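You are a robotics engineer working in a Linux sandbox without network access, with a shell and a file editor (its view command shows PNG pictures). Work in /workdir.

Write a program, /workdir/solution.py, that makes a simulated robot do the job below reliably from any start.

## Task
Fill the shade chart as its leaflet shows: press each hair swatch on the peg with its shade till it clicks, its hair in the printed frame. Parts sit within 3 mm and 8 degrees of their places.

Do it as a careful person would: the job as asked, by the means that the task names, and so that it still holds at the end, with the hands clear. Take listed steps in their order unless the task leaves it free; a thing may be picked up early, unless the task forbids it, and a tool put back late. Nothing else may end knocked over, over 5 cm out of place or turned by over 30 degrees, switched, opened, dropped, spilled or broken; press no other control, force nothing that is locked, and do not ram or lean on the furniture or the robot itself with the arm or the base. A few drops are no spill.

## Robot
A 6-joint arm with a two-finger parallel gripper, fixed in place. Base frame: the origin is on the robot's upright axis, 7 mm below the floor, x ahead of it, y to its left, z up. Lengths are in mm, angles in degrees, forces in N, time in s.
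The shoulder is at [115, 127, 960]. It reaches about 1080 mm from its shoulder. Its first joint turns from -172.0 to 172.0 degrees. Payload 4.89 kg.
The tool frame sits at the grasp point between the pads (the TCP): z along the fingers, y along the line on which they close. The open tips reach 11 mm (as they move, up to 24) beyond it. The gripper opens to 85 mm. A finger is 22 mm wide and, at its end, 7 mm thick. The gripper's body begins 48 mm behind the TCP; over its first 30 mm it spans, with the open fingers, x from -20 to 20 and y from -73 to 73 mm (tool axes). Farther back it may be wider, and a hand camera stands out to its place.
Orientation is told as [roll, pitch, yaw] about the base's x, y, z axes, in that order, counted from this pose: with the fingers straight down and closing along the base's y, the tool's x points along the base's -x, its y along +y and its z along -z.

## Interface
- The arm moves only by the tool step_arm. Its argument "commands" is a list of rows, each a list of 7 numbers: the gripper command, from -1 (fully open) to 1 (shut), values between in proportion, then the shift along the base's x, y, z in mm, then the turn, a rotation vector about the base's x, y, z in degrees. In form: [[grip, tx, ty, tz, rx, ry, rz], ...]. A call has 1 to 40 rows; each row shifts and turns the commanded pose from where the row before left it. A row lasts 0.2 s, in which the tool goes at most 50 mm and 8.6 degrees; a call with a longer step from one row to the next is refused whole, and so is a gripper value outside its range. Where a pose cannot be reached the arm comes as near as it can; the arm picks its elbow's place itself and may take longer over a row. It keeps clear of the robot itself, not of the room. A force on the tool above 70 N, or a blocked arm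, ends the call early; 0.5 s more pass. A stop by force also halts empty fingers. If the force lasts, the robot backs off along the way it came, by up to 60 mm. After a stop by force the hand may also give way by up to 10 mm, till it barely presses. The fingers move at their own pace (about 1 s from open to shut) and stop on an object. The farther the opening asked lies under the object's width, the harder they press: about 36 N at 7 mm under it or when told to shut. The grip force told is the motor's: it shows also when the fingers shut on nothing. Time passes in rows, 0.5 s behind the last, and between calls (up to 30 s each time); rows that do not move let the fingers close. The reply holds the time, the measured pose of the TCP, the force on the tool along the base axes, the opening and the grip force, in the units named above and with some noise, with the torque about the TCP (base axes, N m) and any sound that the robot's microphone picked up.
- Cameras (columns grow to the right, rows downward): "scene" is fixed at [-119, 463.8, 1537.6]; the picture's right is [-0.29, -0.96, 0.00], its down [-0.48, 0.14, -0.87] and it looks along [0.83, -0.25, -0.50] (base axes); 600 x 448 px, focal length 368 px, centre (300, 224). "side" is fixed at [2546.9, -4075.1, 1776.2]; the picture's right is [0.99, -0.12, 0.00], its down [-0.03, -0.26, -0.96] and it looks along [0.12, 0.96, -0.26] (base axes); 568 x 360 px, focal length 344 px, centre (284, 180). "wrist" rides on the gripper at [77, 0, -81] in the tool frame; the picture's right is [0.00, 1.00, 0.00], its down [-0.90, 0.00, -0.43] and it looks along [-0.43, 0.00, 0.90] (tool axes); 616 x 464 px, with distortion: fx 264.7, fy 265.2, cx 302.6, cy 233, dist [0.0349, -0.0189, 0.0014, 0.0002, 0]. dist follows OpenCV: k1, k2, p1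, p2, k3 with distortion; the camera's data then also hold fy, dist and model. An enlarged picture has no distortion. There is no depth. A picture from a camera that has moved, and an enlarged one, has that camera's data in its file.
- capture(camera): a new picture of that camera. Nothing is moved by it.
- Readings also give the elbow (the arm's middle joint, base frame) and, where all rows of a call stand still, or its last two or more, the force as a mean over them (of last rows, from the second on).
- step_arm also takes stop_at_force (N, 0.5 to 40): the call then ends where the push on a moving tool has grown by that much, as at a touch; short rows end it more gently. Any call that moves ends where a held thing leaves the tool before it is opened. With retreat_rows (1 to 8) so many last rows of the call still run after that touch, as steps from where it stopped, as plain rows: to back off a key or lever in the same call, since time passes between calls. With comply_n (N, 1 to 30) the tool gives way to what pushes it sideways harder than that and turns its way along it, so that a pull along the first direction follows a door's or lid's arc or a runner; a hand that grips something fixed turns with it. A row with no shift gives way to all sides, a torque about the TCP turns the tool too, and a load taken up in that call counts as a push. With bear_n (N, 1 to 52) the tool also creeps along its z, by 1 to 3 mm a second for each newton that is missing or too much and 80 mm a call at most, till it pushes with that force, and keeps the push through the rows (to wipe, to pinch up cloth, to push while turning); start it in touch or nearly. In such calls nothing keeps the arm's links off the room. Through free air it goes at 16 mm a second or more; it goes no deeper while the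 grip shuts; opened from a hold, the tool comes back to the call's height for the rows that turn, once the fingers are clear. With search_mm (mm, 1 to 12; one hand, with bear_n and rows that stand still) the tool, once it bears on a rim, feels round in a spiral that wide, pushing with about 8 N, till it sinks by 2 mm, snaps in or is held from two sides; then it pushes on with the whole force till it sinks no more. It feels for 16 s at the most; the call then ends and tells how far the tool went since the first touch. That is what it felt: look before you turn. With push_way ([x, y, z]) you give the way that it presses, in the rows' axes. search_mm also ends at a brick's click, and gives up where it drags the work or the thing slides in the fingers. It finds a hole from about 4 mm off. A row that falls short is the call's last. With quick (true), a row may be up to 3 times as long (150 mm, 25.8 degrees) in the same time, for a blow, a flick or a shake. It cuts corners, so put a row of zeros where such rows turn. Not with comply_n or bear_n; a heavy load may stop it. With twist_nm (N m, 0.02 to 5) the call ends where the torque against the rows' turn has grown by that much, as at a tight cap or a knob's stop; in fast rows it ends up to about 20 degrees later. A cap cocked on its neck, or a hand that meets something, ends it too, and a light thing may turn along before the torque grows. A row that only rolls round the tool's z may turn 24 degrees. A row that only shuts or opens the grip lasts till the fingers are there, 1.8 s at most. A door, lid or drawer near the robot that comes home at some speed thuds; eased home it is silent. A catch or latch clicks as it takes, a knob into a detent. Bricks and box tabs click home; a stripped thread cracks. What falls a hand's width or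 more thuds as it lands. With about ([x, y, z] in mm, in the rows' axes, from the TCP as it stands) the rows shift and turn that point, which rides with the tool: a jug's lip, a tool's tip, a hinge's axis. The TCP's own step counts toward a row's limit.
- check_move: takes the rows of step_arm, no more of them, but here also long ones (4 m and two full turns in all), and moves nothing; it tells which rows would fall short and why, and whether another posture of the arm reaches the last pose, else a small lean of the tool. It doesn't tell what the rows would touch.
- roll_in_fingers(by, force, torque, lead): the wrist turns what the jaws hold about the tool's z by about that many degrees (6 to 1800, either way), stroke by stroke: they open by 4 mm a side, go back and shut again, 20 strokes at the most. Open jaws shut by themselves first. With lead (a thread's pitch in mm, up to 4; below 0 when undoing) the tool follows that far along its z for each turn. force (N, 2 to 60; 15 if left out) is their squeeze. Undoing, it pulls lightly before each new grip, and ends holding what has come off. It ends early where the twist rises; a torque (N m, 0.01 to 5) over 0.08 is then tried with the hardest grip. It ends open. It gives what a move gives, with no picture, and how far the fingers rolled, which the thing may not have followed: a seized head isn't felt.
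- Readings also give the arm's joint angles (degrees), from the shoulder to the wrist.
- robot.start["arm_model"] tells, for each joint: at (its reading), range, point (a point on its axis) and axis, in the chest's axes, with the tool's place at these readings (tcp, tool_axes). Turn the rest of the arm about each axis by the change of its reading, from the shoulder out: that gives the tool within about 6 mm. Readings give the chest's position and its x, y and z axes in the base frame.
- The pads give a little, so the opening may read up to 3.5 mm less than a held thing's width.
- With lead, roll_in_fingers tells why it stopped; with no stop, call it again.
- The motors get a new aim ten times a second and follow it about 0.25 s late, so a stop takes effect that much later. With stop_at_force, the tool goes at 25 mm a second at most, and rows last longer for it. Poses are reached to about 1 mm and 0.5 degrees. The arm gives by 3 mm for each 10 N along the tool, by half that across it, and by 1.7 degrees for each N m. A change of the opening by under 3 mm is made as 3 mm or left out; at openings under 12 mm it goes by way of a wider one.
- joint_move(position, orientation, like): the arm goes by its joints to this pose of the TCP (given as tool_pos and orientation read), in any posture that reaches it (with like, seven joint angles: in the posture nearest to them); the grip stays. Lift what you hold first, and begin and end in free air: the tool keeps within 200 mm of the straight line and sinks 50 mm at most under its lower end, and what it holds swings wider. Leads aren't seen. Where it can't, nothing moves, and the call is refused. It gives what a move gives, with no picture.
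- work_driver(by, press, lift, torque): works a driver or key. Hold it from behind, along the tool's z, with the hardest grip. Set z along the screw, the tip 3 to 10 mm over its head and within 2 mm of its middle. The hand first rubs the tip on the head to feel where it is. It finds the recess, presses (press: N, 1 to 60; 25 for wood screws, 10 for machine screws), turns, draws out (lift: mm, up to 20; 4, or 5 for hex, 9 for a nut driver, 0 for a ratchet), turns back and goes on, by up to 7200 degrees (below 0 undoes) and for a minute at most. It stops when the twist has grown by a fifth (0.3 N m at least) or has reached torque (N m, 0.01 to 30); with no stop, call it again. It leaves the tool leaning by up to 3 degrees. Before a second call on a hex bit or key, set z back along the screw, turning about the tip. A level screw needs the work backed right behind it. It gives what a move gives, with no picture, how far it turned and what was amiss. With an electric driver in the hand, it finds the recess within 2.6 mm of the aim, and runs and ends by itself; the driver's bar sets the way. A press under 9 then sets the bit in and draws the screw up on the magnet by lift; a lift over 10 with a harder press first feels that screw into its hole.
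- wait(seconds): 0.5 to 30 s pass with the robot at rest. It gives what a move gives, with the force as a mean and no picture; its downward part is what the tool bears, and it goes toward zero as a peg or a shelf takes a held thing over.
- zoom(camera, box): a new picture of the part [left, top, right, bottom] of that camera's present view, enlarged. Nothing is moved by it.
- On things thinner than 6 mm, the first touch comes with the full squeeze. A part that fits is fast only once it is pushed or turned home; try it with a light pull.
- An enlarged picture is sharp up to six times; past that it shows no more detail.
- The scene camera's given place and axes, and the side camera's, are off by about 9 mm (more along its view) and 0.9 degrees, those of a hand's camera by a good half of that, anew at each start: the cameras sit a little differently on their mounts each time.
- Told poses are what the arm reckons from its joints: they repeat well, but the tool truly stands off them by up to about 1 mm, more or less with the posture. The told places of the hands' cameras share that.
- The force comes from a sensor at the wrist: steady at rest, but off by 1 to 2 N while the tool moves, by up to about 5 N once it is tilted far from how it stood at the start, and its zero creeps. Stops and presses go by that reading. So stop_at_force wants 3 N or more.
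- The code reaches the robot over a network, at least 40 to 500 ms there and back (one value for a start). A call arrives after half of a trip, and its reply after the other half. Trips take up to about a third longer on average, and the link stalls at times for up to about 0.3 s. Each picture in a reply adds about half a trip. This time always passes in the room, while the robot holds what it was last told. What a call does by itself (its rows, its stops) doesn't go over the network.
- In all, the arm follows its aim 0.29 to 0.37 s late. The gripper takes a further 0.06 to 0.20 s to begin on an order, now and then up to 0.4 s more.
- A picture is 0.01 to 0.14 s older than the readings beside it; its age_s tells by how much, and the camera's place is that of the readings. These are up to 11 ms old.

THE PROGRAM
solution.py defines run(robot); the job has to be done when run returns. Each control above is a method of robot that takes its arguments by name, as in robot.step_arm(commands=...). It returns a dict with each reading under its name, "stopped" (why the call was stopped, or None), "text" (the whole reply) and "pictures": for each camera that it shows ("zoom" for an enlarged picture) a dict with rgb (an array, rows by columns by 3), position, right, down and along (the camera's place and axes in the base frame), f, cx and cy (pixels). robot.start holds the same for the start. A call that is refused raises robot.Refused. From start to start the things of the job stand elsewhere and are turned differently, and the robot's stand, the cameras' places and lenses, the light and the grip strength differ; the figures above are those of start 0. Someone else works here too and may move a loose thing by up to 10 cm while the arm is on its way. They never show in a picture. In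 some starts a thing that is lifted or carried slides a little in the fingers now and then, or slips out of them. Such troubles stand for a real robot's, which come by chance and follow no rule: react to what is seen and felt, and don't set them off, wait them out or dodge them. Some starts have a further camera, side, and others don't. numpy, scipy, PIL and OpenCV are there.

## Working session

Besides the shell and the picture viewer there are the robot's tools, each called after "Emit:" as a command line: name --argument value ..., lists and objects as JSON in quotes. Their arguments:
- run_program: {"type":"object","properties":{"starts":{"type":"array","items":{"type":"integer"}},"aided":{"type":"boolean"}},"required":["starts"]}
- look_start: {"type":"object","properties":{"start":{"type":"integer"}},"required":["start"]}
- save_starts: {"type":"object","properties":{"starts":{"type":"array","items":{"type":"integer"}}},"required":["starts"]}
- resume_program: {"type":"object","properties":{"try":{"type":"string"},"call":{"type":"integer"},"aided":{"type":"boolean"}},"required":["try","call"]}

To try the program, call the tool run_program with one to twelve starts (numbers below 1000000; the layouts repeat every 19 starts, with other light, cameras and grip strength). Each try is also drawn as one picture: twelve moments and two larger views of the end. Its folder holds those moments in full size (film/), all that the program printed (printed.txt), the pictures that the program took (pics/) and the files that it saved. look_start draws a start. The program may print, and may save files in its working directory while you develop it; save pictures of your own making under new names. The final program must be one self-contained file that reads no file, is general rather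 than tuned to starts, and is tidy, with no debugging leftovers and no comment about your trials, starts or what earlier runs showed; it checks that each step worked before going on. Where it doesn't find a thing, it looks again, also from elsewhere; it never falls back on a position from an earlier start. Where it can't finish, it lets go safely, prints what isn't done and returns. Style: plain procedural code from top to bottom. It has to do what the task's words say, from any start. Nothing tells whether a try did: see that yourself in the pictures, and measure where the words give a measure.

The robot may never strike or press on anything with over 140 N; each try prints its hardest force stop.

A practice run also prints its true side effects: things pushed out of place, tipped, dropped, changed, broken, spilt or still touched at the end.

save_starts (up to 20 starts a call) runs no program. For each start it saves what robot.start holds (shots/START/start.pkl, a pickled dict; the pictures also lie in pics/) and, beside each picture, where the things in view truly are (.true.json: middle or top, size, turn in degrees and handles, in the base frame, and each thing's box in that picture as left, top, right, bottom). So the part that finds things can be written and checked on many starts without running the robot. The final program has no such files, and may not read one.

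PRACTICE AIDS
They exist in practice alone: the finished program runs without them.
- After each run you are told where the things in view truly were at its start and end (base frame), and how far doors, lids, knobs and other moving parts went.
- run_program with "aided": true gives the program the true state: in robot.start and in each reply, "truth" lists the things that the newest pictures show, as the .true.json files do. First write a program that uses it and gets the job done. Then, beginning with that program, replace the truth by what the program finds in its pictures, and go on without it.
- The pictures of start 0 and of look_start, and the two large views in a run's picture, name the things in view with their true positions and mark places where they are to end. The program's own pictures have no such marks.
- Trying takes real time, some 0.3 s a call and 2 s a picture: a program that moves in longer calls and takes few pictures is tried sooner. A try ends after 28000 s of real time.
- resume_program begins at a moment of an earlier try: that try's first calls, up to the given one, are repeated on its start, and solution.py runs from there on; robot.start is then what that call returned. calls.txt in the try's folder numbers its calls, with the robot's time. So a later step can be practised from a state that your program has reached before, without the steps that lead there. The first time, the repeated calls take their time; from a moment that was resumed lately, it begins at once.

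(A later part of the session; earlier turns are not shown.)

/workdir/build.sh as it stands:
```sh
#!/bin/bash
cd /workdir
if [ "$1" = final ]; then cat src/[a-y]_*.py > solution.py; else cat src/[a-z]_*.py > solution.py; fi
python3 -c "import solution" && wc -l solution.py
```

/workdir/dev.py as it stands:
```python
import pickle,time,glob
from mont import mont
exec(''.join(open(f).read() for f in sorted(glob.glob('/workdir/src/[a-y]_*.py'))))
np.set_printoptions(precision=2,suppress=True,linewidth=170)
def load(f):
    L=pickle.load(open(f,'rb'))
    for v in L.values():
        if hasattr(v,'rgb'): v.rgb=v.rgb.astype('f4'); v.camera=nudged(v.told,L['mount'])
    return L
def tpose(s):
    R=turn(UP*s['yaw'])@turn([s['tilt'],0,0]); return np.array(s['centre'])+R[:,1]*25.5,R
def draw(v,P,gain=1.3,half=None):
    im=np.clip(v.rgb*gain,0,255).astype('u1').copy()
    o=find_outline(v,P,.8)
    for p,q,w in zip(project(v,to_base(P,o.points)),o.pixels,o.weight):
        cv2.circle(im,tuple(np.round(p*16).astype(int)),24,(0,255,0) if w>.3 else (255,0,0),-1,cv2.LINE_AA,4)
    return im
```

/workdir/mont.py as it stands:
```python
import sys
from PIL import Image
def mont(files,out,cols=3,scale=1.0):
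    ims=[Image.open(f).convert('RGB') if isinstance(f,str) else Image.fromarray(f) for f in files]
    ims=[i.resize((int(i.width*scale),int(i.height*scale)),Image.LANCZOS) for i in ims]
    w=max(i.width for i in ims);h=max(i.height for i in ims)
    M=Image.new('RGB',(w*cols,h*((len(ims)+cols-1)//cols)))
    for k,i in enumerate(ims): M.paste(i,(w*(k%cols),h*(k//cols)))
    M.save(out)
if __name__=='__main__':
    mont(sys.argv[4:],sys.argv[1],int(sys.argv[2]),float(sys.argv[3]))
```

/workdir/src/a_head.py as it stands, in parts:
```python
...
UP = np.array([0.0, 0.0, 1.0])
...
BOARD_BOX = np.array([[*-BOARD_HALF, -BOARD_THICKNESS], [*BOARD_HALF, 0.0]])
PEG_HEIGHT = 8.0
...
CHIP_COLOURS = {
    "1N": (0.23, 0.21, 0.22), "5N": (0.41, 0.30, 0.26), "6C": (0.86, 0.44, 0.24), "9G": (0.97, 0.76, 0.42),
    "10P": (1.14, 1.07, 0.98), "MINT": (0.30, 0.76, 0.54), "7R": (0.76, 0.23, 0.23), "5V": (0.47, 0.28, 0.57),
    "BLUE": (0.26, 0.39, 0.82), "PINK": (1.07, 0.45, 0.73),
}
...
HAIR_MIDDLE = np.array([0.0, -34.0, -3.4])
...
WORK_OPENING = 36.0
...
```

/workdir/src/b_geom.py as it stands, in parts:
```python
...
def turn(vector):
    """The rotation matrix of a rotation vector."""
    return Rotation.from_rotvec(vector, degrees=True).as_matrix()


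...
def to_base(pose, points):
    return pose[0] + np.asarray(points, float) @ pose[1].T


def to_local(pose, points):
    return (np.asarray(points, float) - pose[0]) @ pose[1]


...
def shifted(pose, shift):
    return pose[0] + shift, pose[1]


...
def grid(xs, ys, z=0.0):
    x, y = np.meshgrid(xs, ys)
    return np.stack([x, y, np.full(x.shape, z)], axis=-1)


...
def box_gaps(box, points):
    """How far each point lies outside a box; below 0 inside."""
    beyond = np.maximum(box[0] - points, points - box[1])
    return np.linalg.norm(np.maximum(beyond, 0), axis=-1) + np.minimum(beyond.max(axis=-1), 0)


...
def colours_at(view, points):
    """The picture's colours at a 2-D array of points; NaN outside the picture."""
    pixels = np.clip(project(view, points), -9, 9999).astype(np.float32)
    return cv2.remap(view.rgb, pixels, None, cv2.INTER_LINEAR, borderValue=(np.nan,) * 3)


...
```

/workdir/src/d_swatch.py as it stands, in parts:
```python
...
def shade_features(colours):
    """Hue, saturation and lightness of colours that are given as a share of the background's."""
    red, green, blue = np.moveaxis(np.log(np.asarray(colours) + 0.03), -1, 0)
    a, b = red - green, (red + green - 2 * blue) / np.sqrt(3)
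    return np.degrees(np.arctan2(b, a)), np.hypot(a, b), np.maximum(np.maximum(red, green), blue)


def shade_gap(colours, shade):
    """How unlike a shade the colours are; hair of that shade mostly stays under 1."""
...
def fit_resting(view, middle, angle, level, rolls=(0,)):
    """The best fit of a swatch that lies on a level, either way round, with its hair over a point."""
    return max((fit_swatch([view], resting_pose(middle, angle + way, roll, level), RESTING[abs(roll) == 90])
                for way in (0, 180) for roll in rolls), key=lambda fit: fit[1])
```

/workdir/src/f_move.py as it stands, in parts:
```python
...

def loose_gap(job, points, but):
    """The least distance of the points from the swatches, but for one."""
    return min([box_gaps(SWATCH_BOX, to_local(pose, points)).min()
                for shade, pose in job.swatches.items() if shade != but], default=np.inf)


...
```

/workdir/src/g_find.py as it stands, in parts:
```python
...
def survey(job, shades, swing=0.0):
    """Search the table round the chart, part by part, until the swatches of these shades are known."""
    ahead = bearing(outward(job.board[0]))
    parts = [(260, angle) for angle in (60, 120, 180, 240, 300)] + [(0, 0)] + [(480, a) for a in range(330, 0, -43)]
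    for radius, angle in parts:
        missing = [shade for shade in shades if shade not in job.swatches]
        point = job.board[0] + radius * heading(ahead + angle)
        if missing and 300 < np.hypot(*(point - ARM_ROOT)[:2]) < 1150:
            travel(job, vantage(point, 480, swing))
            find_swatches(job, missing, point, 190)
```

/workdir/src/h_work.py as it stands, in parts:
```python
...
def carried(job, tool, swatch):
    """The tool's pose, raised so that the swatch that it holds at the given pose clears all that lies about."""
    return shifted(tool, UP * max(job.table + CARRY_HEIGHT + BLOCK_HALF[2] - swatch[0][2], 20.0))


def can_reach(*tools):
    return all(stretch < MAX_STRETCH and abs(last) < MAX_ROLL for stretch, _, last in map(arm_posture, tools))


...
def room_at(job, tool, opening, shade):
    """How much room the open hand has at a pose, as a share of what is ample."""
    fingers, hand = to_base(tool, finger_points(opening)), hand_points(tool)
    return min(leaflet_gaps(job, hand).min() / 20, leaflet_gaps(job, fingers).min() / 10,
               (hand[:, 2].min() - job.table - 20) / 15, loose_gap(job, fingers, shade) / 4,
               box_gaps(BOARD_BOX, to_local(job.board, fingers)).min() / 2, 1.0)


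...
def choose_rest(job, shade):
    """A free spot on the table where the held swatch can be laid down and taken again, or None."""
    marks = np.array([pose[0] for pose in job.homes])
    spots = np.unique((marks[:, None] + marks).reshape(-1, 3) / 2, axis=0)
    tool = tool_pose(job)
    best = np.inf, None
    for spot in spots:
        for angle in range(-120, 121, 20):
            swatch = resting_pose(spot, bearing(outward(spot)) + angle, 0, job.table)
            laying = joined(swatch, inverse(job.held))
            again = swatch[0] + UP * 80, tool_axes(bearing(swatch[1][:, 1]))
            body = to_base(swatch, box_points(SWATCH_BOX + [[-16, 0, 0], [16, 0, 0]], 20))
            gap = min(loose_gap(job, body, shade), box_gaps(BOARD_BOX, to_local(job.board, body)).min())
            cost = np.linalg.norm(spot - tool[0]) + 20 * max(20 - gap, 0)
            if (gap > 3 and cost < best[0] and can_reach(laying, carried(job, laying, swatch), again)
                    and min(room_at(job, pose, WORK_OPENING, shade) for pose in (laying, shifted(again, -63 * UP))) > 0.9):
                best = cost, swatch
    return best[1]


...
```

```bash
cd /workdir; grep -v "fit_resting\|hair_shade" runs/012_start0/out.txt | cut -c1-330 | head -90; tail -12 runs/012_start9/out.txt | cut -c1-300; grep leaflet runs/012_start9/out.txt
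```

```text
find_board  -> True [0.9s]
  solve_mount [(namespace(rgb=array([[[ 88.,  90.,  92.],        [ 93.,  96.,  97.] <[726.3 358.5 755.7] y49.7 up[-0.  0.  1.]> -> ([-2.89 -0.66 -7.29  0.01 -0.01 -0.54], <[725.1 352.8 761.6] y50.1 up[0. 0. 1.]>, 0.06) [0.0s]
  read_shades view4 <[725.1 352.8 761.6] y50.1 up[0. 0. 1.]> -> ['1N', '5N', '6C', '9G', '10P', 'MINT', '7R', '5V', 'BLUE', 'PINK'] [0.0s]
calibrate  -> True [0.3s]
  fit_leaflet [[1466.12  173.05  753.56] [ 865.72  182.96  766.5 ] [ 869.22  184.8 747.63 -> <[845.4 438.3 747.6] y52.0 up[0. 0. 1.]> [0.0s]
find_leaflet  -> None [0.3s]
  find_swatches  ['1N', '5N', '6C', '9G', '10P', 'MINT', '7R', '5V', 'BLUE', 'PINK'] [734.45 612.61 761.63] 190 -> None [1.6s]
  find_swatches  ['1N', '5N', '6C', '9G', '10P', 'MINT', 'BLUE', 'PINK'] [504.76 490.78 761.63] 190 -> None [1.3s]
  find_swatches  ['1N', '6C', '10P', 'MINT', 'BLUE'] [495.42 230.95 761.63] 190 -> None [0.9s]
  find_swatches  ['1N', '6C', '10P', 'BLUE'] [715.78  92.95 761.63] 190 -> None [0.8s]
  find_swatches  ['1N', '10P', 'BLUE'] [945.47 214.78 761.63] 190 -> None [0.8s]
  find_swatches  ['1N'] [725.12 352.78 761.63] 190 -> None [0.4s]
  find_swatches  ['1N'] [1064.18   13.02  761.63] 190 -> None [0.3s]
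  find_swatches  ['1N'] [ 741.38 -126.95  761.63] 190 -> None [0.1s]
  find_swatches  ['1N'] [409.84  -9.16 761.63] 190 -> None [0.3s]
  * call 60 69.2 [244.7, 272.1, 1152.1] [0.1, 0.2, 55.3] [0.2, -0.4, -0.2] 36.4 0.0 ["out of reach, approached as far as the arm can: row 9 (row 9: the arm would meet the robot's body; short by 17.0 mm and 3.0 degrees)"]
  find_swatches  ['1N'] [247.69 303.09 761.63] 190 -> None [0.4s]
  * call 64 71.6 [245.2, 273.0, 1152.0] [0.2, 0.1, 55.2] [0.4, -0.7, -0.3] 36.4 0.0 ["out of reach, approached as far as the arm can: row 1 (row 1: the arm would meet the robot's body; short by 35.0 mm and 1.0 degrees)"]
  find_swatches  ['1N'] [342.06 642.04 761.63] 190 -> None [0.4s]
  find_swatches  ['1N'] [642.25 825.57 761.63] 190 -> None [0.1s]
survey  ['1N', '5N', '6C', '9G', '10P', 'MINT', '7R', '5V', 'BLUE', 'PINK'] -> None [7.3s]
    find_swatches  ['1N'] [734.45 612.61 761.63] 190 -> None [0.3s]
    find_swatches  ['1N'] [504.76 490.78 761.63] 190 -> None [0.3s]
    find_swatches  ['1N'] [495.42 230.95 761.63] 190 -> None [0.3s]
    find_swatches  ['1N'] [715.78  92.95 761.63] 190 -> None [0.3s]
  survey  ['1N'] 30 -> None [1.2s]
    choose_grasp  1N <[791.2  73.2 756.9] y-99.0 up[-0.    0.03  1.  ]> -> {'pitch': 0.0, 'roll': 0.0, 'spin': 0.0, 'opening': 36.0, 'direct': 1.0, 'cost': 0.0} [0.0s]
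    fit_swatch ['view56'] <[791.2  73.2 756.9] y-99.0 up[-0.    0.03  1.  ]> [0.01, 0.01, 30, 30, 30, 0.003] -> (<[791.7  73.2 756.9] y-98.9 up[-0.    0.03  1.  ]>, 0.97) [0.0s]
  pick_up  1N -> {'pitch': 0.0, 'roll': 0.0, 'spin': 0.0, 'opening': 36.0, 'direct': 1.0, 'cost': 0.0} [0.1s]
    fit_swatch ['view58'] <[688.5 464.8 801.1] y50.1 up[-0.01  0.    1.  ]> [3, 3, 10, 1, 30, 30] -> (<[688.5 465.2 801.2] y50.1 up[-0.01 -0.    1.  ]>, 0.91) [0.0s]
    track_board  view59 -> True [0.0s]
    * call 94 118.1 [687.6, 462.7, 787.9] [0.8, 1.3, 49.9] [-0.2, 0.2, 3.3] 24.1 35.5 ['the tool went since the first touch: [-0.3, -2.0, -1.2]', 'heard: snap', 'stopped in row 10: it sank and bears again, or is held from two sides; the commanded pose is now the measured one']
  press_on  1N -> True [0.1s]
fill_place  1N -> True [1.4s]
  survey  ['5N'] 30 -> None [0.0s]
    choose_grasp  5N <[536.8 425.8 756.9] y70.5 up[0.   0.03 1.  ]> -> {'pitch': 0.0, 'roll': 0.0, 'spin': 0.0, 'opening': 36.0, 'direct': 1.0, 'cost': 0.0} [0.0s]
    fit_swatch ['view61'] <[536.8 425.8 756.9] y70.5 up[0.   0.03 1.  ]> [0.01, 0.01, 30, 30, 30, 0.003] -> (<[536.7 425.6 756.9] y70.3 up[-0.    0.03  1.  ]>, 0.97) [0.0s]
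  pick_up  5N -> {'pitch': 0.0, 'roll': 0.0, 'spin': 0.0, 'opening': 36.0, 'direct': 1.0, 'cost': 0.0} [0.1s]
    fit_swatch ['view63'] <[726.9 433.4 801.9] y50.0 up[-0. -0.  1.]> [3, 3, 10, 1, 30, 30] -> (<[726.8 433.6 801.9] y50.0 up[-0.  0.  1.]>, 0.85) [0.0s]
    track_board  view64 -> True [0.0s]
    * call 110 144.4 [725.6, 430.7, 787.7] [-0.4, 1.6, 49.4] [-1.0, -0.2, 2.2] 24.1 35.3 ['the tool went since the first touch: [-1.4, -1.1, -1.1]', 'heard: snap', 'stopped in row 10: it sank and bears again, or is held from two sides; the commanded pose is now the measured one']
  press_on  5N -> True [0.1s]
fill_place  5N -> True [0.1s]
  survey  ['6C'] 30 -> None [0.0s]
    choose_grasp  6C <[867.9 193.5 756.9] y22.4 up[-0.    0.03  1.  ]> -> {'pitch': 0.0, 'roll': 0.0, 'spin': 0.0, 'opening': 36.0, 'direct': 1.0, 'cost': 0.0} [0.0s]
    fit_swatch ['view66'] <[867.9 193.5 756.9] y22.4 up[-0.    0.03  1.  ]> [0.01, 0.01, 30, 30, 30, 0.003] -> (<[868.2 192.5 756.9] y22.5 up[-0.    0.03  1.  ]>, 0.97) [0.0s]
  pick_up  6C -> {'pitch': 0.0, 'roll': 0.0, 'spin': 0.0, 'opening': 36.0, 'direct': 1.0, 'cost': 0.0} [0.1s]
    fit_swatch ['view68'] <[764.3 399.6 801.6] y50.1 up[ 0.   -0.01  1.  ]> [3, 3, 10, 1, 30, 30] -> (<[764.  399.5 801.6] y50.1 up[-0. -0.  1.]>, 0.87) [0.0s]
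    track_board  view69 -> True [0.0s]
    * call 126 171.1 [763.8, 398.4, 788.2] [0.1, 1.3, 49.9] [-1.0, -0.6, 3.2] 24.1 35.7 ['the tool went since the first touch: [-0.8, -0.8, -1.0]', 'heard: snap', 'stopped in row 10: it sank and bears again, or is held from two sides; the commanded pose is now the measured one']
  press_on  6C -> True [0.1s]
fill_place  6C -> True [0.1s]
  survey  ['9G'] 30 -> None [0.0s]
    choose_grasp  9G <[447.7 382.7 756.9] y69.5 up[0.   0.03 1.  ]> -> {'pitch': 0.0, 'roll': 0.0, 'spin': 0.0, 'opening': 36.0, 'direct': 1.0, 'cost': 0.0} [0.0s]
    fit_swatch ['view71'] <[447.7 382.7 756.9] y69.5 up[0.   0.03 1.  ]> [0.01, 0.01, 30, 30, 30, 0.003] -> (<[447.  382.9 756.9] y69.5 up[-0.    0.03  1.  ]>, 1.00) [0.0s]
  pick_up  9G -> None [0.1s]
  find_swatches  ['9G'] [447.66 382.69 756.92] 130 -> None [0.1s]
  survey  ['9G'] 30 -> None [0.0s]
    choose_grasp  9G <[528.3 323.7 756.9] y63.9 up[0.   0.03 1.  ]> -> {'pitch': 0.0, 'roll': 0.0, 'spin': 0.0, 'opening': 36.0, 'direct': 1.0, 'cost': 0.0} [0.0s]
    fit_swatch ['view74'] <[528.3 323.7 756.9] y63.9 up[0.   0.03 1.  ]> [0.01, 0.01, 30, 30, 30, 0.003] -> (<[527.8 323.2 756.9] y63.7 up[-0.    0.03  1.  ]>, 0.98) [0.0s]
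  pick_up  9G -> {'pitch': 0.0, 'roll': 0.0, 'spin': 0.0, 'opening': 36.0, 'direct': 1.0, 'cost': 0.0} [0.1s]
    fit_swatch ['view76'] <[801.9 366.6 802.1] y50.2 up[0.   0.01 1.  ]> [3, 3, 10, 1, 30, 30] -> (<[801.6 366.7 802. ] y50.2 up[0.   0.01 1.  ]>, 0.77) [0.0s]
    track_board  view77 -> True [0.0s]
    * call 153 213.1 [801.6, 365.5, 787.9] [-0.1, 1.2, 50.2] [0.4, -0.1, 2.9] 24.1 36.2 ['the tool went since the first touch: [-1.0, -0.7, -1.2]', 'heard: snap', 'stopped in row 10: it sank and bears again, or is held from two sides; the commanded pose is now the measured one']
  press_on  9G -> True [0.1s]
fill_place  9G -> True [0.3s]
  survey  ['10P'] 30 -> None [0.0s]
    choose_grasp  10P <[893.8  93.8 757. ] y-161.3 up[-0.    0.03  1.  ]> -> {'pitch': 0.0, 'roll': 0.0, 'spin': 0.0, 'opening': 36.0, 'direct': 1.0, 'cost': 0.0} [0.0s]
    fit_swatch ['view79'] <[893.8  93.8 757. ] y-161.3 up[-0.    0.03  1.  ]> [0.01, 0.01, 30, 30, 30, 0.003] -> (<[893.9  93.4 757. ] y-161.1 up[-0.    0.03  1.  ]>, 0.97) [0.0s]
  pick_up  10P -> {'pitch': 0.0, 'roll': 0.0, 'spin': 0.0, 'opening': 36.0, 'direct': 1.0, 'cost': 0.0} [0.1s]
    fit_swatch ['view81'] <[840.8 335.  802.4] y50.8 up[ 0. -0.  1.]> [3, 3, 10, 1, 30, 30] -> (<[840.7 335.5 802.5] y50.8 up[ 0. -0.  1.]>, 0.72) [0.0s]
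    track_board  view82 -> True [0.0s]
    * call 169 244.6 [839.9, 333.3, 787.8] [-0.1, 1.8, 50.2] [0.4, -0.1, 2.6] 24.1 35.8 ['the tool went since the first touch: [-0.7, -0.1, -5.5]', 'heard: snap', 'stopped in row 10: it sank and bears again, or is held from two sides; the commanded pose is now the measured one']
  press_on  10P -> True [0.1s]
fill_place  10P -> True [0.2s]
  survey  ['MINT'] 30 -> None [0.0s]
    choose_grasp  MINT <[692.8 152.8 756.9] y-17.3 up[0.   0.03 1.  ]> -> {'pitch': 0.0, 'roll': 0.0, 'spin': 0.0, 'opening': 36.0, 'direct': 1.0, 'cost': 0.0} [0.0s]
    fit_swatch ['view84'] <[692.8 152.8 756.9] y-17.3 up[0.   0.03 1.  ]> [0.01, 0.01, 30, 30, 30, 0.003] -> (<[692.4 151.7 756.9] y-17.2 up[0.   0.03 1.  ]>, 1.00) [0.0s]
  pick_up  MINT -> {'pitch': 0.0, 'roll': 0.0, 'spin': 0.0, 'opening': 36.0, 'direct': 1.0, 'cost': 0.0} [0.1s]
    fit_swatch ['view86'] <[624.  386.9 801.7] y50.5 up[-0.01 -0.    1.  ]> [3, 3, 10, 1, 30, 30] -> (<[623.9 386.9 801.7] y50.5 up[-0.01 -0.    1.  ]>, 0.74) [0.0s]
    track_board  view87 -> True [0.0s]
    * call 185 272.9 [624.9, 386.4, 787.6] [0.2, 1.3, 50.3] [-2.4, 2.0, 0.2] 24.1 35.2 ['the tool went since the first touch: [-0.5, -2.0, -1.2]', 'heard: snap', 'stopped in row 10: it sank and bears again, or is held from two sides; the commanded pose is now the measured one']
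  press_on  MINT -> True [0.1s]
fill_place  MINT -> True [0.1s]
  survey  ['7R'] 30 -> None [0.0s]
    choose_grasp  7R <[611.2 533.2 756.9] y79.1 up[-0.    0.03  1.  ]> -> {'pitch': 0.0, 'roll': 0.0, 'spin': 0.0, 'opening': 36.0, 'direct': 1.0, 'cost': 0.0} [0.0s]
    fit_swatch ['view89'] <[611.2 533.2 756.9] y79.1 up[-0.    0.03  1.  ]> [0.01, 0.01, 30, 30, 30, 0.003] -> (<[610.7 533.1 756.9] y79.2 up[-0.    0.03  1.  ]>, 0.98) [0.0s]
  pick_up  7R -> {'pitch': 0.0, 'roll': 0.0, 'spin': 0.0, 'opening': 36.0, 'direct': 1.0, 'cost': 0.0} [0.1s]
    fit_swatch ['view91'] <[664.  356.4 802. ] y50.4 up[-0. -0.  1.]> [3, 3, 10, 1, 30, 30] -> (<[663.7 356.3 801.9] y50.4 up[-0.  0.  1.]>, 0.79) [0.0s]
    track_board  view92 -> True [0.0s]
  pick_up  5N -> {'pitch': 0.0, 'roll': 0.0, 'spin': 8.0, 'opening': 36.0, 'direct': 1.0, 'cost': 8.0} [0.1s]
    fit_swatch ['view44'] <[247.  798.2 796. ] y91.6 up[0.01 0.   1.  ]> [3, 3, 10, 1, 30, 30] -> (<[246.7 797.8 795.9] y91.6 up[0.01 0.   1.  ]>, 0.55) [0.0s]
    track_board  view45 -> True [0.0s]
    * call 84 128.4 [246.4, 800.0, 781.1] [-0.2, 2.5, 91.4] [-0.4, -0.1, 3.4] 23.9 39.5 ['the tool went since the first touch: [0.1, 1.0, -1.3]', 'heard: snap', 'stopped in row 10: it sank and bears again, or is held from two sides; the commanded pose is now the measured one']
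  press_on  5N -> True [0.1s]
fill_place  5N -> True [0.2s]
  survey  ['6C'] 30 -> None [0.0s]
    choose_grasp  6C <[564.9 925.  750.7] y74.8 up[0.   0.03 1.  ]> -> {'pitch': -39.0, 'roll': 0.0, 'spin': 180.0, 'opening': 36.0, 'direct': 0.0, 'cost': 79.0} [0.7s]
    fit_swatch ['view47'] <[564.9 925.  750.7] y74.8 up[0.   0.03 1.  ]> [0.01, 0.01, 30, 30, 30, 0.003] -> (<[566.1 925.4 750.7] y75.0 up[0.   0.03 1.  ]>, 0.98) [0.0s]
    hair_shade view47 <[566.1 925.4 750.7] y75.0 up[0.   0.03 1.  ]> -> 6C [0.0s]
  pick_up  6C -> {'pitch': -39.0, 'roll': 0.0, 'spin': 180.0, 'opening': 36.0, 'direct': 0.0, 'cost': 79.0} [0.8s]
    choose_rest  6C -> None [0.3s]
  fit_leaflet [[ 927.48 1106.19  785.91] [ 895.49 1052.92  731.96] [ 951.6  1123.4 741.46 -> <[271.3 892.  741.5] y96.0 up[0. 0. 1.]> [0.1s]
find_leaflet  -> None [0.6s]
```

View /workdir/runs/012_start0/film.png

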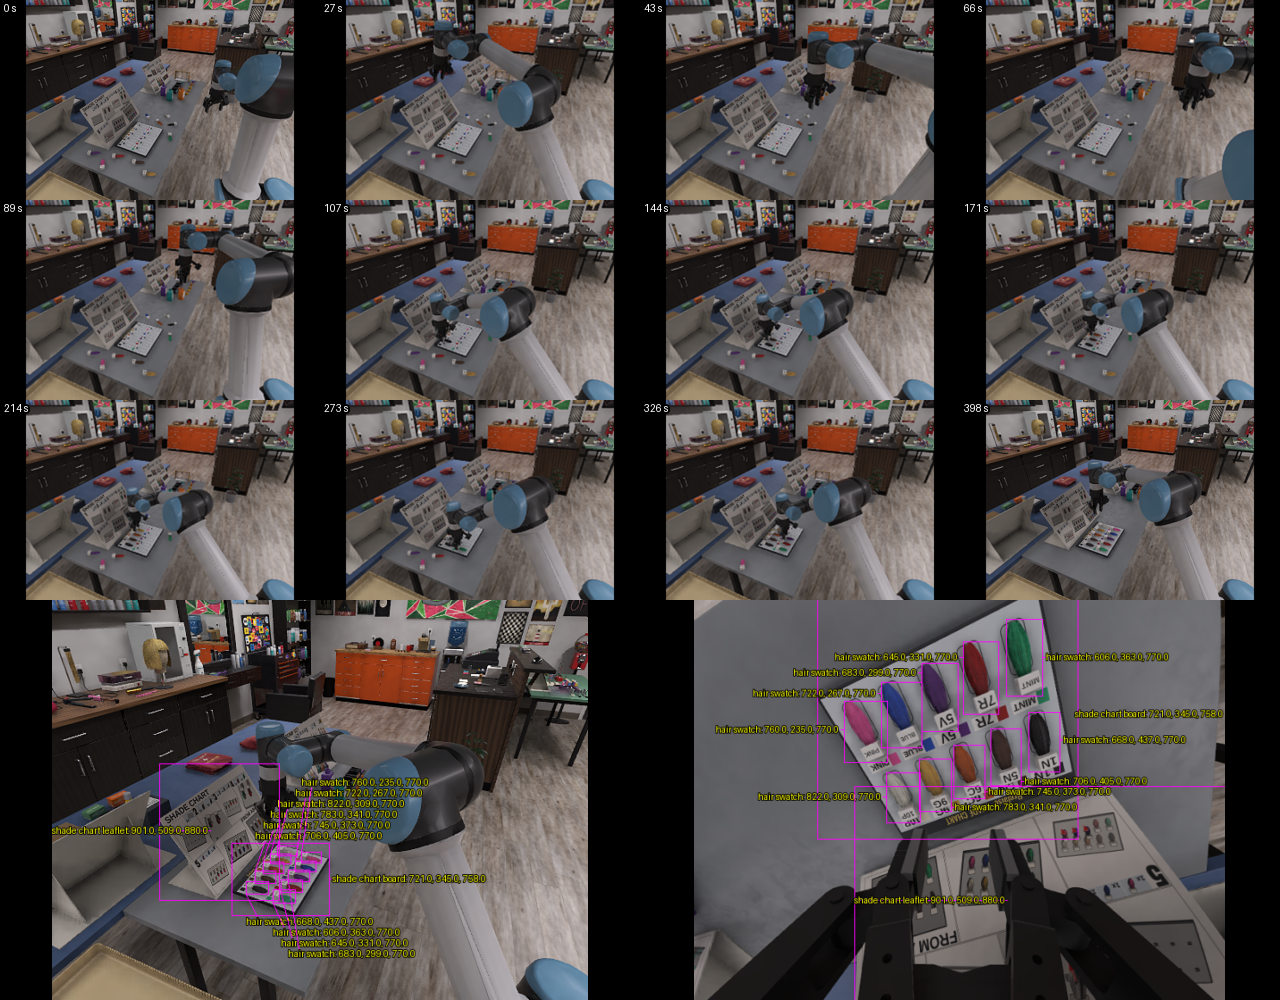

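```bash
cd /workdir && cat >> dev.py <<'E'
def load2(d):
    L=pickle.load(open(f'/workdir/runs/{d}/log.pkl','rb'))
    for v in L['views']: v.rgb=cv2.imdecode(v.rgb,1).astype('f4')
    L['job']=SimpleNamespace(**L['job'])
    return L
def u8(v,g=1.3): return np.clip(v.rgb*g,0,255).astype('u1')
E
sed -n 6,75p runs/012_start0/out.txt | cut -c1-170 | grep -n "view\(24\|25\|26\|27\|28\|29\|30\|31\)"; cat > t6.py <<'E'
from dev import *
L=load2('012_start0'); M=load2('012_start9')
for v in L['views'][:34]: print(v.n,v.where,round(v.f),end=' | ')
V=L['views']
mont([u8(V[7]),u8(M['views'][7]),u8(V[22]),u8(V[23]),u8(V[24]),u8(V[25]),u8(V[58]),u8(V[59]),u8(V[-3])],'pics/a.png',3,1)
E
python3 t6.py; grep "view2[0-5] " runs/012_start0/out.txt | cut -c1-170
```

```text
0 ('find_board',) 260 | 1 ('find_board',) 430 | 2 ('calibrate',) 391 | 3 ('calibrate',) 379 | 4 ('calibrate',) 418 | 5 ('calibrate',) 407 | 6 ('calibrate',) 370 | 7 ('find_leaflet',) 396 | 8 ('find_leaflet',) 394 | 9 ('survey', 'find_swatches') 479 | 10 ('survey', 'find_swatches') 1331 | 11 ('survey', 'find_swatches') 1327 | 12 ('survey', 'find_swatches') 1328 | 13 ('survey', 'find_swatches') 1340 | 14 ('survey', 'find_swatches') 1336 | 15 ('survey', 'find_swatches') 1320 | 16 ('survey', 'find_swatches') 1337 | 17 ('survey', 'find_swatches') 468 | 18 ('survey', 'find_swatches') 1325 | 19 ('survey', 'find_swatches') 1330 | 20 ('survey', 'find_swatches') 1324 | 21 ('survey', 'find_swatches') 1319 | 22 ('survey', 'find_swatches') 459 | 23 ('survey', 'find_swatches') 1335 | 24 ('survey', 'find_swatches') 1327 | 25 ('survey', 'find_swatches') 1319 | 26 ('survey', 'find_swatches') 465 | 27 ('survey', 'find_swatches') 1319 | 28 ('survey', 'find_swatches') 483 | 29 ('survey', 'find_swatches') 1326 | 30 ('survey', 'find_swatches')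 1328 | 31 ('survey', 'find_swatches') 1326 | 32 ('survey', 'find_swatches') 1321 | 33 ('survey', 'find_swatches') 458 |     fit_resting view20 [435.52 350.79 752.33] 69.52 747.63 -> (<[447.7 382.7 756.9] y69.5 up[0.   0.03 1.  ]>, 1.00) [0.0s]
    hair_shade view20 <[447.7 382.7 756.9] y69.5 up[0.   0.03 1.  ]> -> 9G [0.0s]
    fit_resting view21 [581.01 597.31 752.38] 178.33 747.63 -> (<[547.1 598.1 756.9] y178.6 up[0.   0.03 1.  ]>, 0.82) [0.0s]
    hair_shade view21 <[547.1 598.1 756.9] y178.6 up[0.   0.03 1.  ]> -> PINK [0.0s]
    fit_resting view22 [297.42 350.95 755.63] 70 747.63 -> (<[288.7 316.8 756.9] y-106.3 up[0.   0.03 1.  ]>, 0.24) [0.0s]
    fit_resting view22 [365.42 452.95 755.63] 20 747.63 -> (<[332.8 442.4 756.9] y-158.3 up[0.   0.03 1.  ]>, 0.33) [0.0s]
    fit_resting view22 [293.42 144.95 755.63] 120 747.63 -> (<[309.  115.8 756.9] y-60.7 up[-0.    0.03  1.  ]>, 0.12) [0.0s]
    fit_resting view22 [611.42 300.95 755.63] 140 761.63 -> (<[636.  279.9 770.8] y-46.1 up[-0.    0.03  1.  ]>, 0.27) [0.0s]
    fit_resting view22 [315.42 394.95 755.63] 70 747.63 -> (<[303.9 361.6 757. ] y-112.1 up[-0.    0.03  1.  ]>, 0.20) [0.0s]
    fit_resting view22 [569.42 336.95 755.63] 140 761.63 -> (<[542.4 361.4 771. ] y142.4 up[0.   0.03 1.  ]>, 0.31) [0.0s]
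    fit_resting view22 [631.42 284.95 755.63] 140 761.63 -> (<[656.2 263.6 770.9] y-46.8 up[-0.    0.03  1.  ]>, 0.31) [0.0s]
    fit_resting view22 [589.42 318.95 755.63] 140 761.63 -> (<[563.  339.9 770.9] y143.3 up[0.   0.03 1.  ]>, 0.12) [0.0s]
    fit_resting view22 [299.42 438.95 755.63] 170 747.63 -> (<[333.  433.3 756.9] y-9.7 up[0.   0.03 1.  ]>, 0.22) [0.0s]
    fit_resting view22 [651.42 268.95 755.63] 140 761.63 -> (<[626.3 290.4 770.9] y143.2 up[0.   0.03 1.  ]>, 0.37) [0.0s]
    fit_resting view22 [323.42 190.95 755.63] 140 747.63 -> (<[347.1 167.1 756.9] y-45.3 up[-0.    0.03  1.  ]>, 0.35) [0.0s]
    fit_resting view22 [697.42 152.95 755.63] 60 747.63 -> (<[714.  183.5 756.9] y61.4 up[0.   0.03 1.  ]>, 0.17) [0.0s]
    fit_resting view22 [497.42  86.95 755.63] 140 747.63 -> (<[521.6  63.6 756.9] y-43.1 up[-0.    0.03  1.  ]>, 0.41) [0.0s]
    fit_resting view22 [445.42 384.95 755.63] 160 747.63 -> (<[476.3 373.9 756.9] y-22.6 up[-0.    0.03  1.  ]>, 0.17) [0.0s]
    fit_resting view22 [537.42 428.95 755.63] 0 747.63 -> (<[504.4 429.8 756.9] y179.4 up[-0.    0.03  1.  ]>, 0.06) [0.0s]
    fit_resting view22 [341.42 170.95 755.63] 130 747.63 -> (<[362.6 145.2 756.9] y-46.8 up[0.   0.03 1.  ]>, 0.46) [0.0s]
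    fit_resting view22 [369.42 434.95 755.63] 40 747.63 -> (<[342.9 411.3 757. ] y-143.3 up[-0.    0.03  1.  ]>, 0.25) [0.0s]
    fit_resting view22 [323.42 376.95 755.63] 70 747.63 -> (<[335.  409.3 756.9] y73.9 up[0.   0.03 1.  ]>, 0.27) [0.0s]
    fit_resting view22 [343.42  52.95 755.63] 110 747.63 -> (<[332.3  86.8 757. ] y110.2 up[0.   0.03 1.  ]>, 0.08) [0.0s]
    fit_resting view22 [269.42 360.95 755.63] 0 747.63 -> (<[303.8 361.9 756.9] y2.1 up[0.   0.03 1.  ]>, 0.16) [0.0s]
    fit_resting view23 [339.39 169.89 752.3 ] -46.84 747.63 -> (<[362.5 145.1 756.9] y-46.6 up[0.   0.03 1.  ]>, 0.17) [0.0s]
    fit_resting view24 [496.89  86.73 752.31] -43.10 747.63 -> (<[521.1  64.5 756.9] y-41.3 up[0.   0.03 1.  ]>, 0.25) [0.0s]
    fit_resting view22 [657.42 164.95 755.63] 160 747.63 -> (<[692.9 152.8 757. ] y-17.4 up[0.   0.03 1.  ]>, 0.84) [0.0s]
    fit_resting view25 [660.54 162.94 752.44] -17.36 747.63 -> (<[692.8 152.8 756.9] y-17.3 up[0.   0.03 1.  ]>, 0.95) [0.0s]
    hair_shade view25 <[692.8 152.8 756.9] y-17.3 up[0.   0.03 1.  ]> -> MINT [0.0s]
```

View /workdir/pics/a.png

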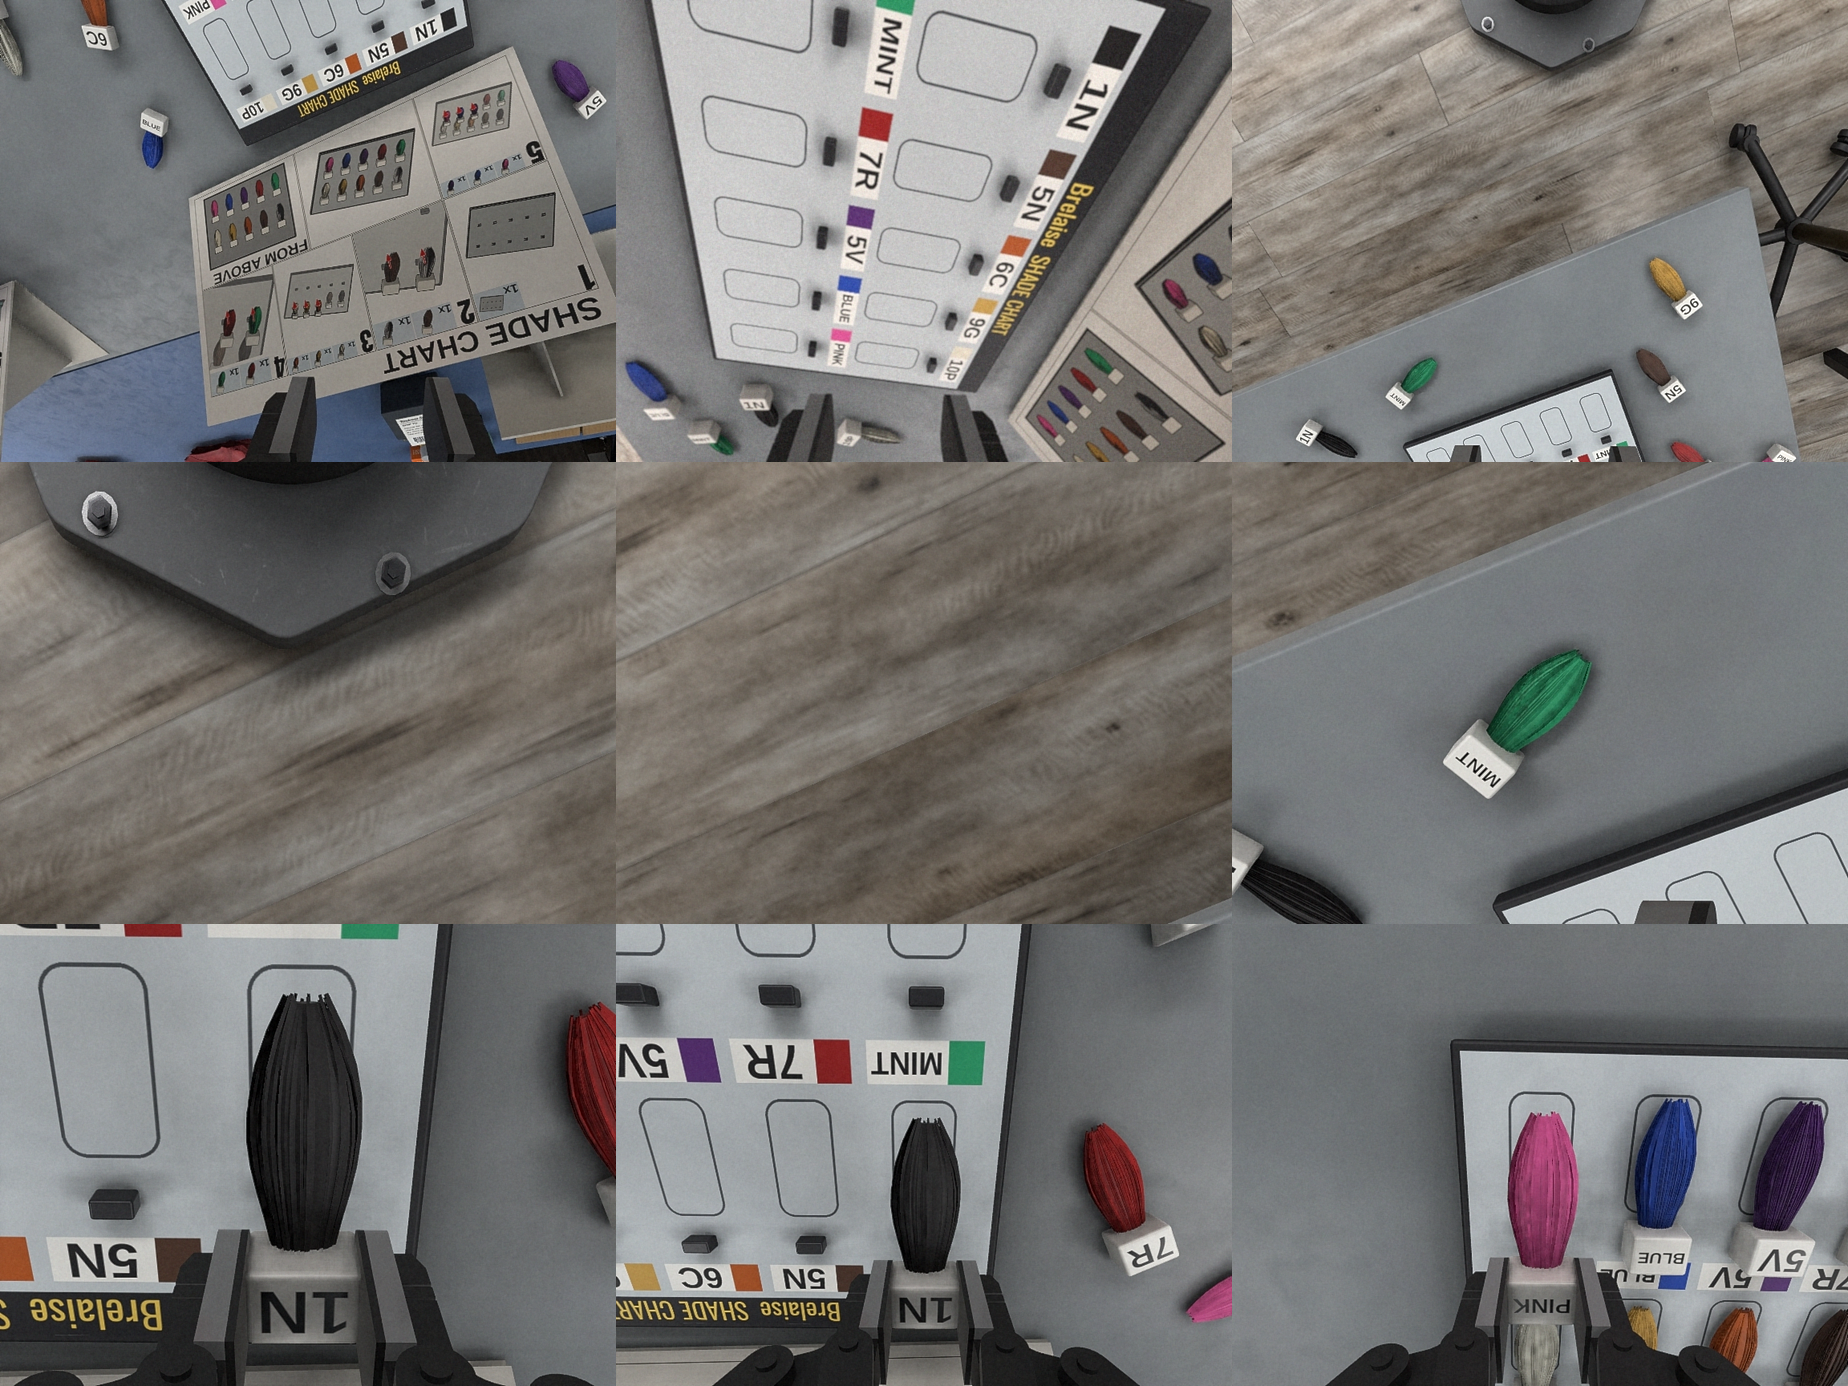

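```bash
cd /workdir && cat > t6.py <<'E'
from dev import *
L=load2('012_start0'); V=L['views']; J=L['job']
P=np.array([791.7,73.2,756.9]),turn(UP*(-98.9-90))
for n in (26,28,56):
    v=V[n]; hair = colours_at(v, to_base(P, HAIR_MIDDLE + grid(np.arange(-3.0, 4.0), np.arange(-14.0, 8.0))))
    c=np.nanmedian(hair,axis=(0,1))/J.ground; print(n,c,shade_features(c),shade_gap(c,'1N'),np.percentile(shade_gap(hair/J.ground,'1N'),[10,50,90]))
print(shade_features(CHIP_COLOURS['1N']))
mont([u8(V[26]),u8(V[28])],'pics/b.png',2,1)
E
python3 t6.py;  grep "view2[67] " runs/012_start0/out.txt | cut -c1-170
```

```text
26 [0.19 0.18 0.18] (np.float64(37.40356194273365), np.float64(0.062306826236374215), np.float32(-1.4991703)) 0.9774825927028347 [0.71 1.05 1.39]
28 [0.29 0.28 0.28] (np.float64(29.181027323819205), np.float64(0.049449232892662974), np.float32(-1.1361321)) 0.4658344341707862 [0.32 0.57 0.82]
56 [0.31 0.29 0.29] (np.float64(33.24330122462888), np.float64(0.05484894215200773), np.float32(-1.0922978)) 0.4210155055552503 [0.28 0.57 0.9 ]
(np.float64(-0.6617418062136443), np.float64(0.08004804652446747), np.float64(-1.3470736479666092))
    fit_resting view26 [799.78 108.95 755.63] 100 747.63 -> (<[806.4  74.2 757. ] y-79.4 up[0.   0.03 1.  ]>, 0.39) [0.0s]
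    fit_resting view26 [727.78 198.95 755.63] 140 747.63 -> (<[702.6 219.8 756.9] y138.7 up[-0.    0.03  1.  ]>, 0.19) [0.0s]
    fit_resting view26 [707.78 216.95 755.63] 140 747.63 -> (<[734.  195.2 756.9] y-36.4 up[0.   0.03 1.  ]>, 0.29) [0.0s]
    fit_resting view26 [613.78 294.95 755.63] 140 747.63 -> (<[589.5 317.2 756.9] y134.5 up[-0.    0.03  1.  ]>, 0.22) [0.0s]
    fit_resting view26 [661.78 254.95 755.63] 140 747.63 -> (<[634.8 275.3 756.9] y139.2 up[-0.    0.03  1.  ]>, 0.27) [0.0s]
    fit_resting view26 [641.78 272.95 755.63] 140 747.63 -> (<[666.9 249.7 756.9] y-39.2 up[0.   0.03 1.  ]>, 0.28) [0.0s]
    fit_resting view26 [681.78 238.95 755.63] 140 747.63 -> (<[707.  217.6 756.9] y-36.8 up[0.   0.03 1.  ]>, 0.22) [0.0s]
    fit_resting view26 [595.78 312.95 755.63] 130 761.63 -> (<[618.4 287.1 770.9] y-49.9 up[0.   0.03 1.  ]>, 0.12) [0.0s]
    fit_resting view26 [915.78 230.95 755.63] 100 747.63 -> (<[923.5 200.6 756.8] y-82.0 up[-0.    0.03  1.  ]>, 0.09) [0.0s]
    fit_resting view26 [751.78 188.95 755.63] 170 761.63 -> (<[719.2 193.7 770.9] y172.1 up[0.   0.03 1.  ]>, 0.20) [0.0s]
    fit_resting view26 [833.78 180.95 755.63] 30 747.63 -> (<[867.2 195.8 757. ] y25.8 up[-0.    0.03  1.  ]>, 0.45) [0.0s]
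    fit_resting view27 [836.72 181.11 752.41] 25.80 747.63 -> (<[867.9 193.5 756.9] y22.4 up[-0.    0.03  1.  ]>, 0.98) [0.0s]
    hair_shade view27 <[867.9 193.5 756.9] y22.4 up[-0.    0.03  1.  ]> -> 6C [0.0s]
    fit_resting view26 [939.78 106.95 755.63] 10 747.63 -> (<[907.4 103.1 756.9] y-170.1 up[-0.    0.03  1.  ]>, 0.13) [0.0s]
    fit_resting view26 [903.78  96.95 755.63] 10 747.63 -> (<[869.9  89.3 756.9] y-168.3 up[0.   0.03 1.  ]>, 0.19) [0.0s]
    fit_resting view26 [693.78 152.95 755.63] 70 747.63 -> (<[705.2 186.7 757. ] y73.0 up[0.   0.03 1.  ]>, 0.10) [0.0s]
    fit_resting view26 [793.78  72.95 755.63] 170 747.63 -> (<[761.6  77.5 756.9] y170.7 up[0.   0.03 1.  ]>, 0.11) [0.0s]
    fit_resting view26 [871.78 194.95 755.63] 110 747.63 -> (<[860.5 226.9 756.9] y110.6 up[0.   0.03 1.  ]>, 0.08) [0.0s]
    fit_resting view26 [761.78 312.95 755.63] 120 761.63 -> (<[746.4 340.  770.8] y122.9 up[0.   0.03 1.  ]>, 0.29) [0.0s]
    fit_resting view26 [801.78 274.95 755.63] 140 761.63 -> (<[777.  297.1 770.9] y134.8 up[-0.    0.03  1.  ]>, 0.38) [0.0s]
    fit_resting view26 [521.78 -69.05 755.63] 100 747.63 -> (<[514.8 -36.5 756.9] y102.5 up[0.   0.03 1.  ]>, 0.00) [0.0s]
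    fit_resting view26 [631.78 -69.05 755.63] 140 747.63 -> (<[658.1 -89.  756.9] y-36.8 up[0.   0.03 1.  ]>, 0.24) [0.0s]
    fit_resting view26 [629.78  16.95 755.63] 140 747.63 -> (<[600.7  38.8 757. ] y140.6 up[0.   0.03 1.  ]>, 0.37) [0.0s]
```

```bash
cd /workdir && head -8 runs/012_start9/out.txt | cut -c1-200; python3 - <<'E'
s=open('src/d_swatch.py').read()
s=s.replace("for way in (0, 180) for roll in rolls)","for way in (0, 180, -12, 168, 12, 192) for roll in rolls)")
open('src/d_swatch.py','w').write(s)
s=open('src/g_find.py').read()
s=s.replace("missing and 300 <","missing and 400 <")
open('src/g_find.py','w').write(s)
s=open('src/h_work.py').read()
s=s.replace('''               (hand[:, 2].min() - job.table - 20) / 15, loose_gap(job, fingers, shade) / 4,
               box_gaps(BOARD_BOX, to_local(job.board, fingers)).min() / 2, 1.0)''','''               loose_gap(job, hand, shade) / 10, loose_gap(job, fingers, shade) / 4,
               (board_gap(job, hand) - PEG_HEIGHT) / 10, board_gap(job, fingers) / 2,
               (hand[:, 2].min() - job.table - 5) / 15, 1.0)''')
s=s.replace("box_gaps(BOARD_BOX, to_local(job.board, body)).min()","board_gap(job, body)")
s=s.replace('''            if (gap > 3 and cost < best[0] and can_reach(laying, carried(job, laying, swatch), again)
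                    and min(room_at(job, pose, WORK_OPENING, shade) for pose in (laying, shifted(again, -63 * UP))) > 0.9):
                best = cost, swatch
''','''            if gap > 3 and cost < best[0] and can_reach(laying, carried(job, laying, swatch), again):
                room = min(room_at(job, pose, WORK_OPENING, shade) for pose in (laying, shifted(again, -63 * UP)))
                if room > 0 and cost + 500 * (1 - room) < best[0]:
                    best = cost + 500 * (1 - room), swatch
''')
open('src/h_work.py','w').write(s)
s=open('src/f_move.py').read()
s=s.replace('''def loose_gap''','''def board_gap(job, points):
    return box_gaps(BOARD_BOX, to_local(job.board, points)).min()


def loose_gap''')
open('src/f_move.py','w').write(s)
E
./build.sh
```

```text
  * call 6 10.5 [-459.6, 511.5, 1150.2] [0.0, 0.0, 136.1] [-0.4, 0.2, 0.2] 36.3 0.1 ["out of reach, approached as far as the arm can: row 3 (row 3: the arm would meet the robot's body; short by 28.0 m
find_board  -> True [2.6s]
  solve_mount [(namespace(rgb=array([[[103., 101., 102.],        [101.,  98., 100.] <[296.9 742.5 754.8] y91.1 up[-0.  0.  1.]> -> ([-1.4  -3.53 -2.55  0.15 -0.03 -0.49], <[298.2 736.2 755.5] y91.5 up
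  read_shades view8 <[298.2 736.2 755.5] y91.5 up[0. 0. 1.]> -> ['1N', '5N', '6C', '9G', '10P', 'MINT', '7R', '5V', 'BLUE', 'PINK'] [0.0s]
calibrate  -> True [0.3s]
  fit_leaflet [[ 927.48 1106.19  785.91] [ 895.49 1052.92  731.96] [ 951.6  1123.4 741.46 -> <[271.3 892.  741.5] y96.0 up[0. 0. 1.]> [0.1s]
find_leaflet  -> None [0.6s]
    fit_resting view13 [212.   841.22 749.46] 10 755.46 -> (<[178.5 835.2 764.7] y-173.4 up[-0.    0.03  1.  ]>, 0.59) [0.0s]
1037 solution.py
```

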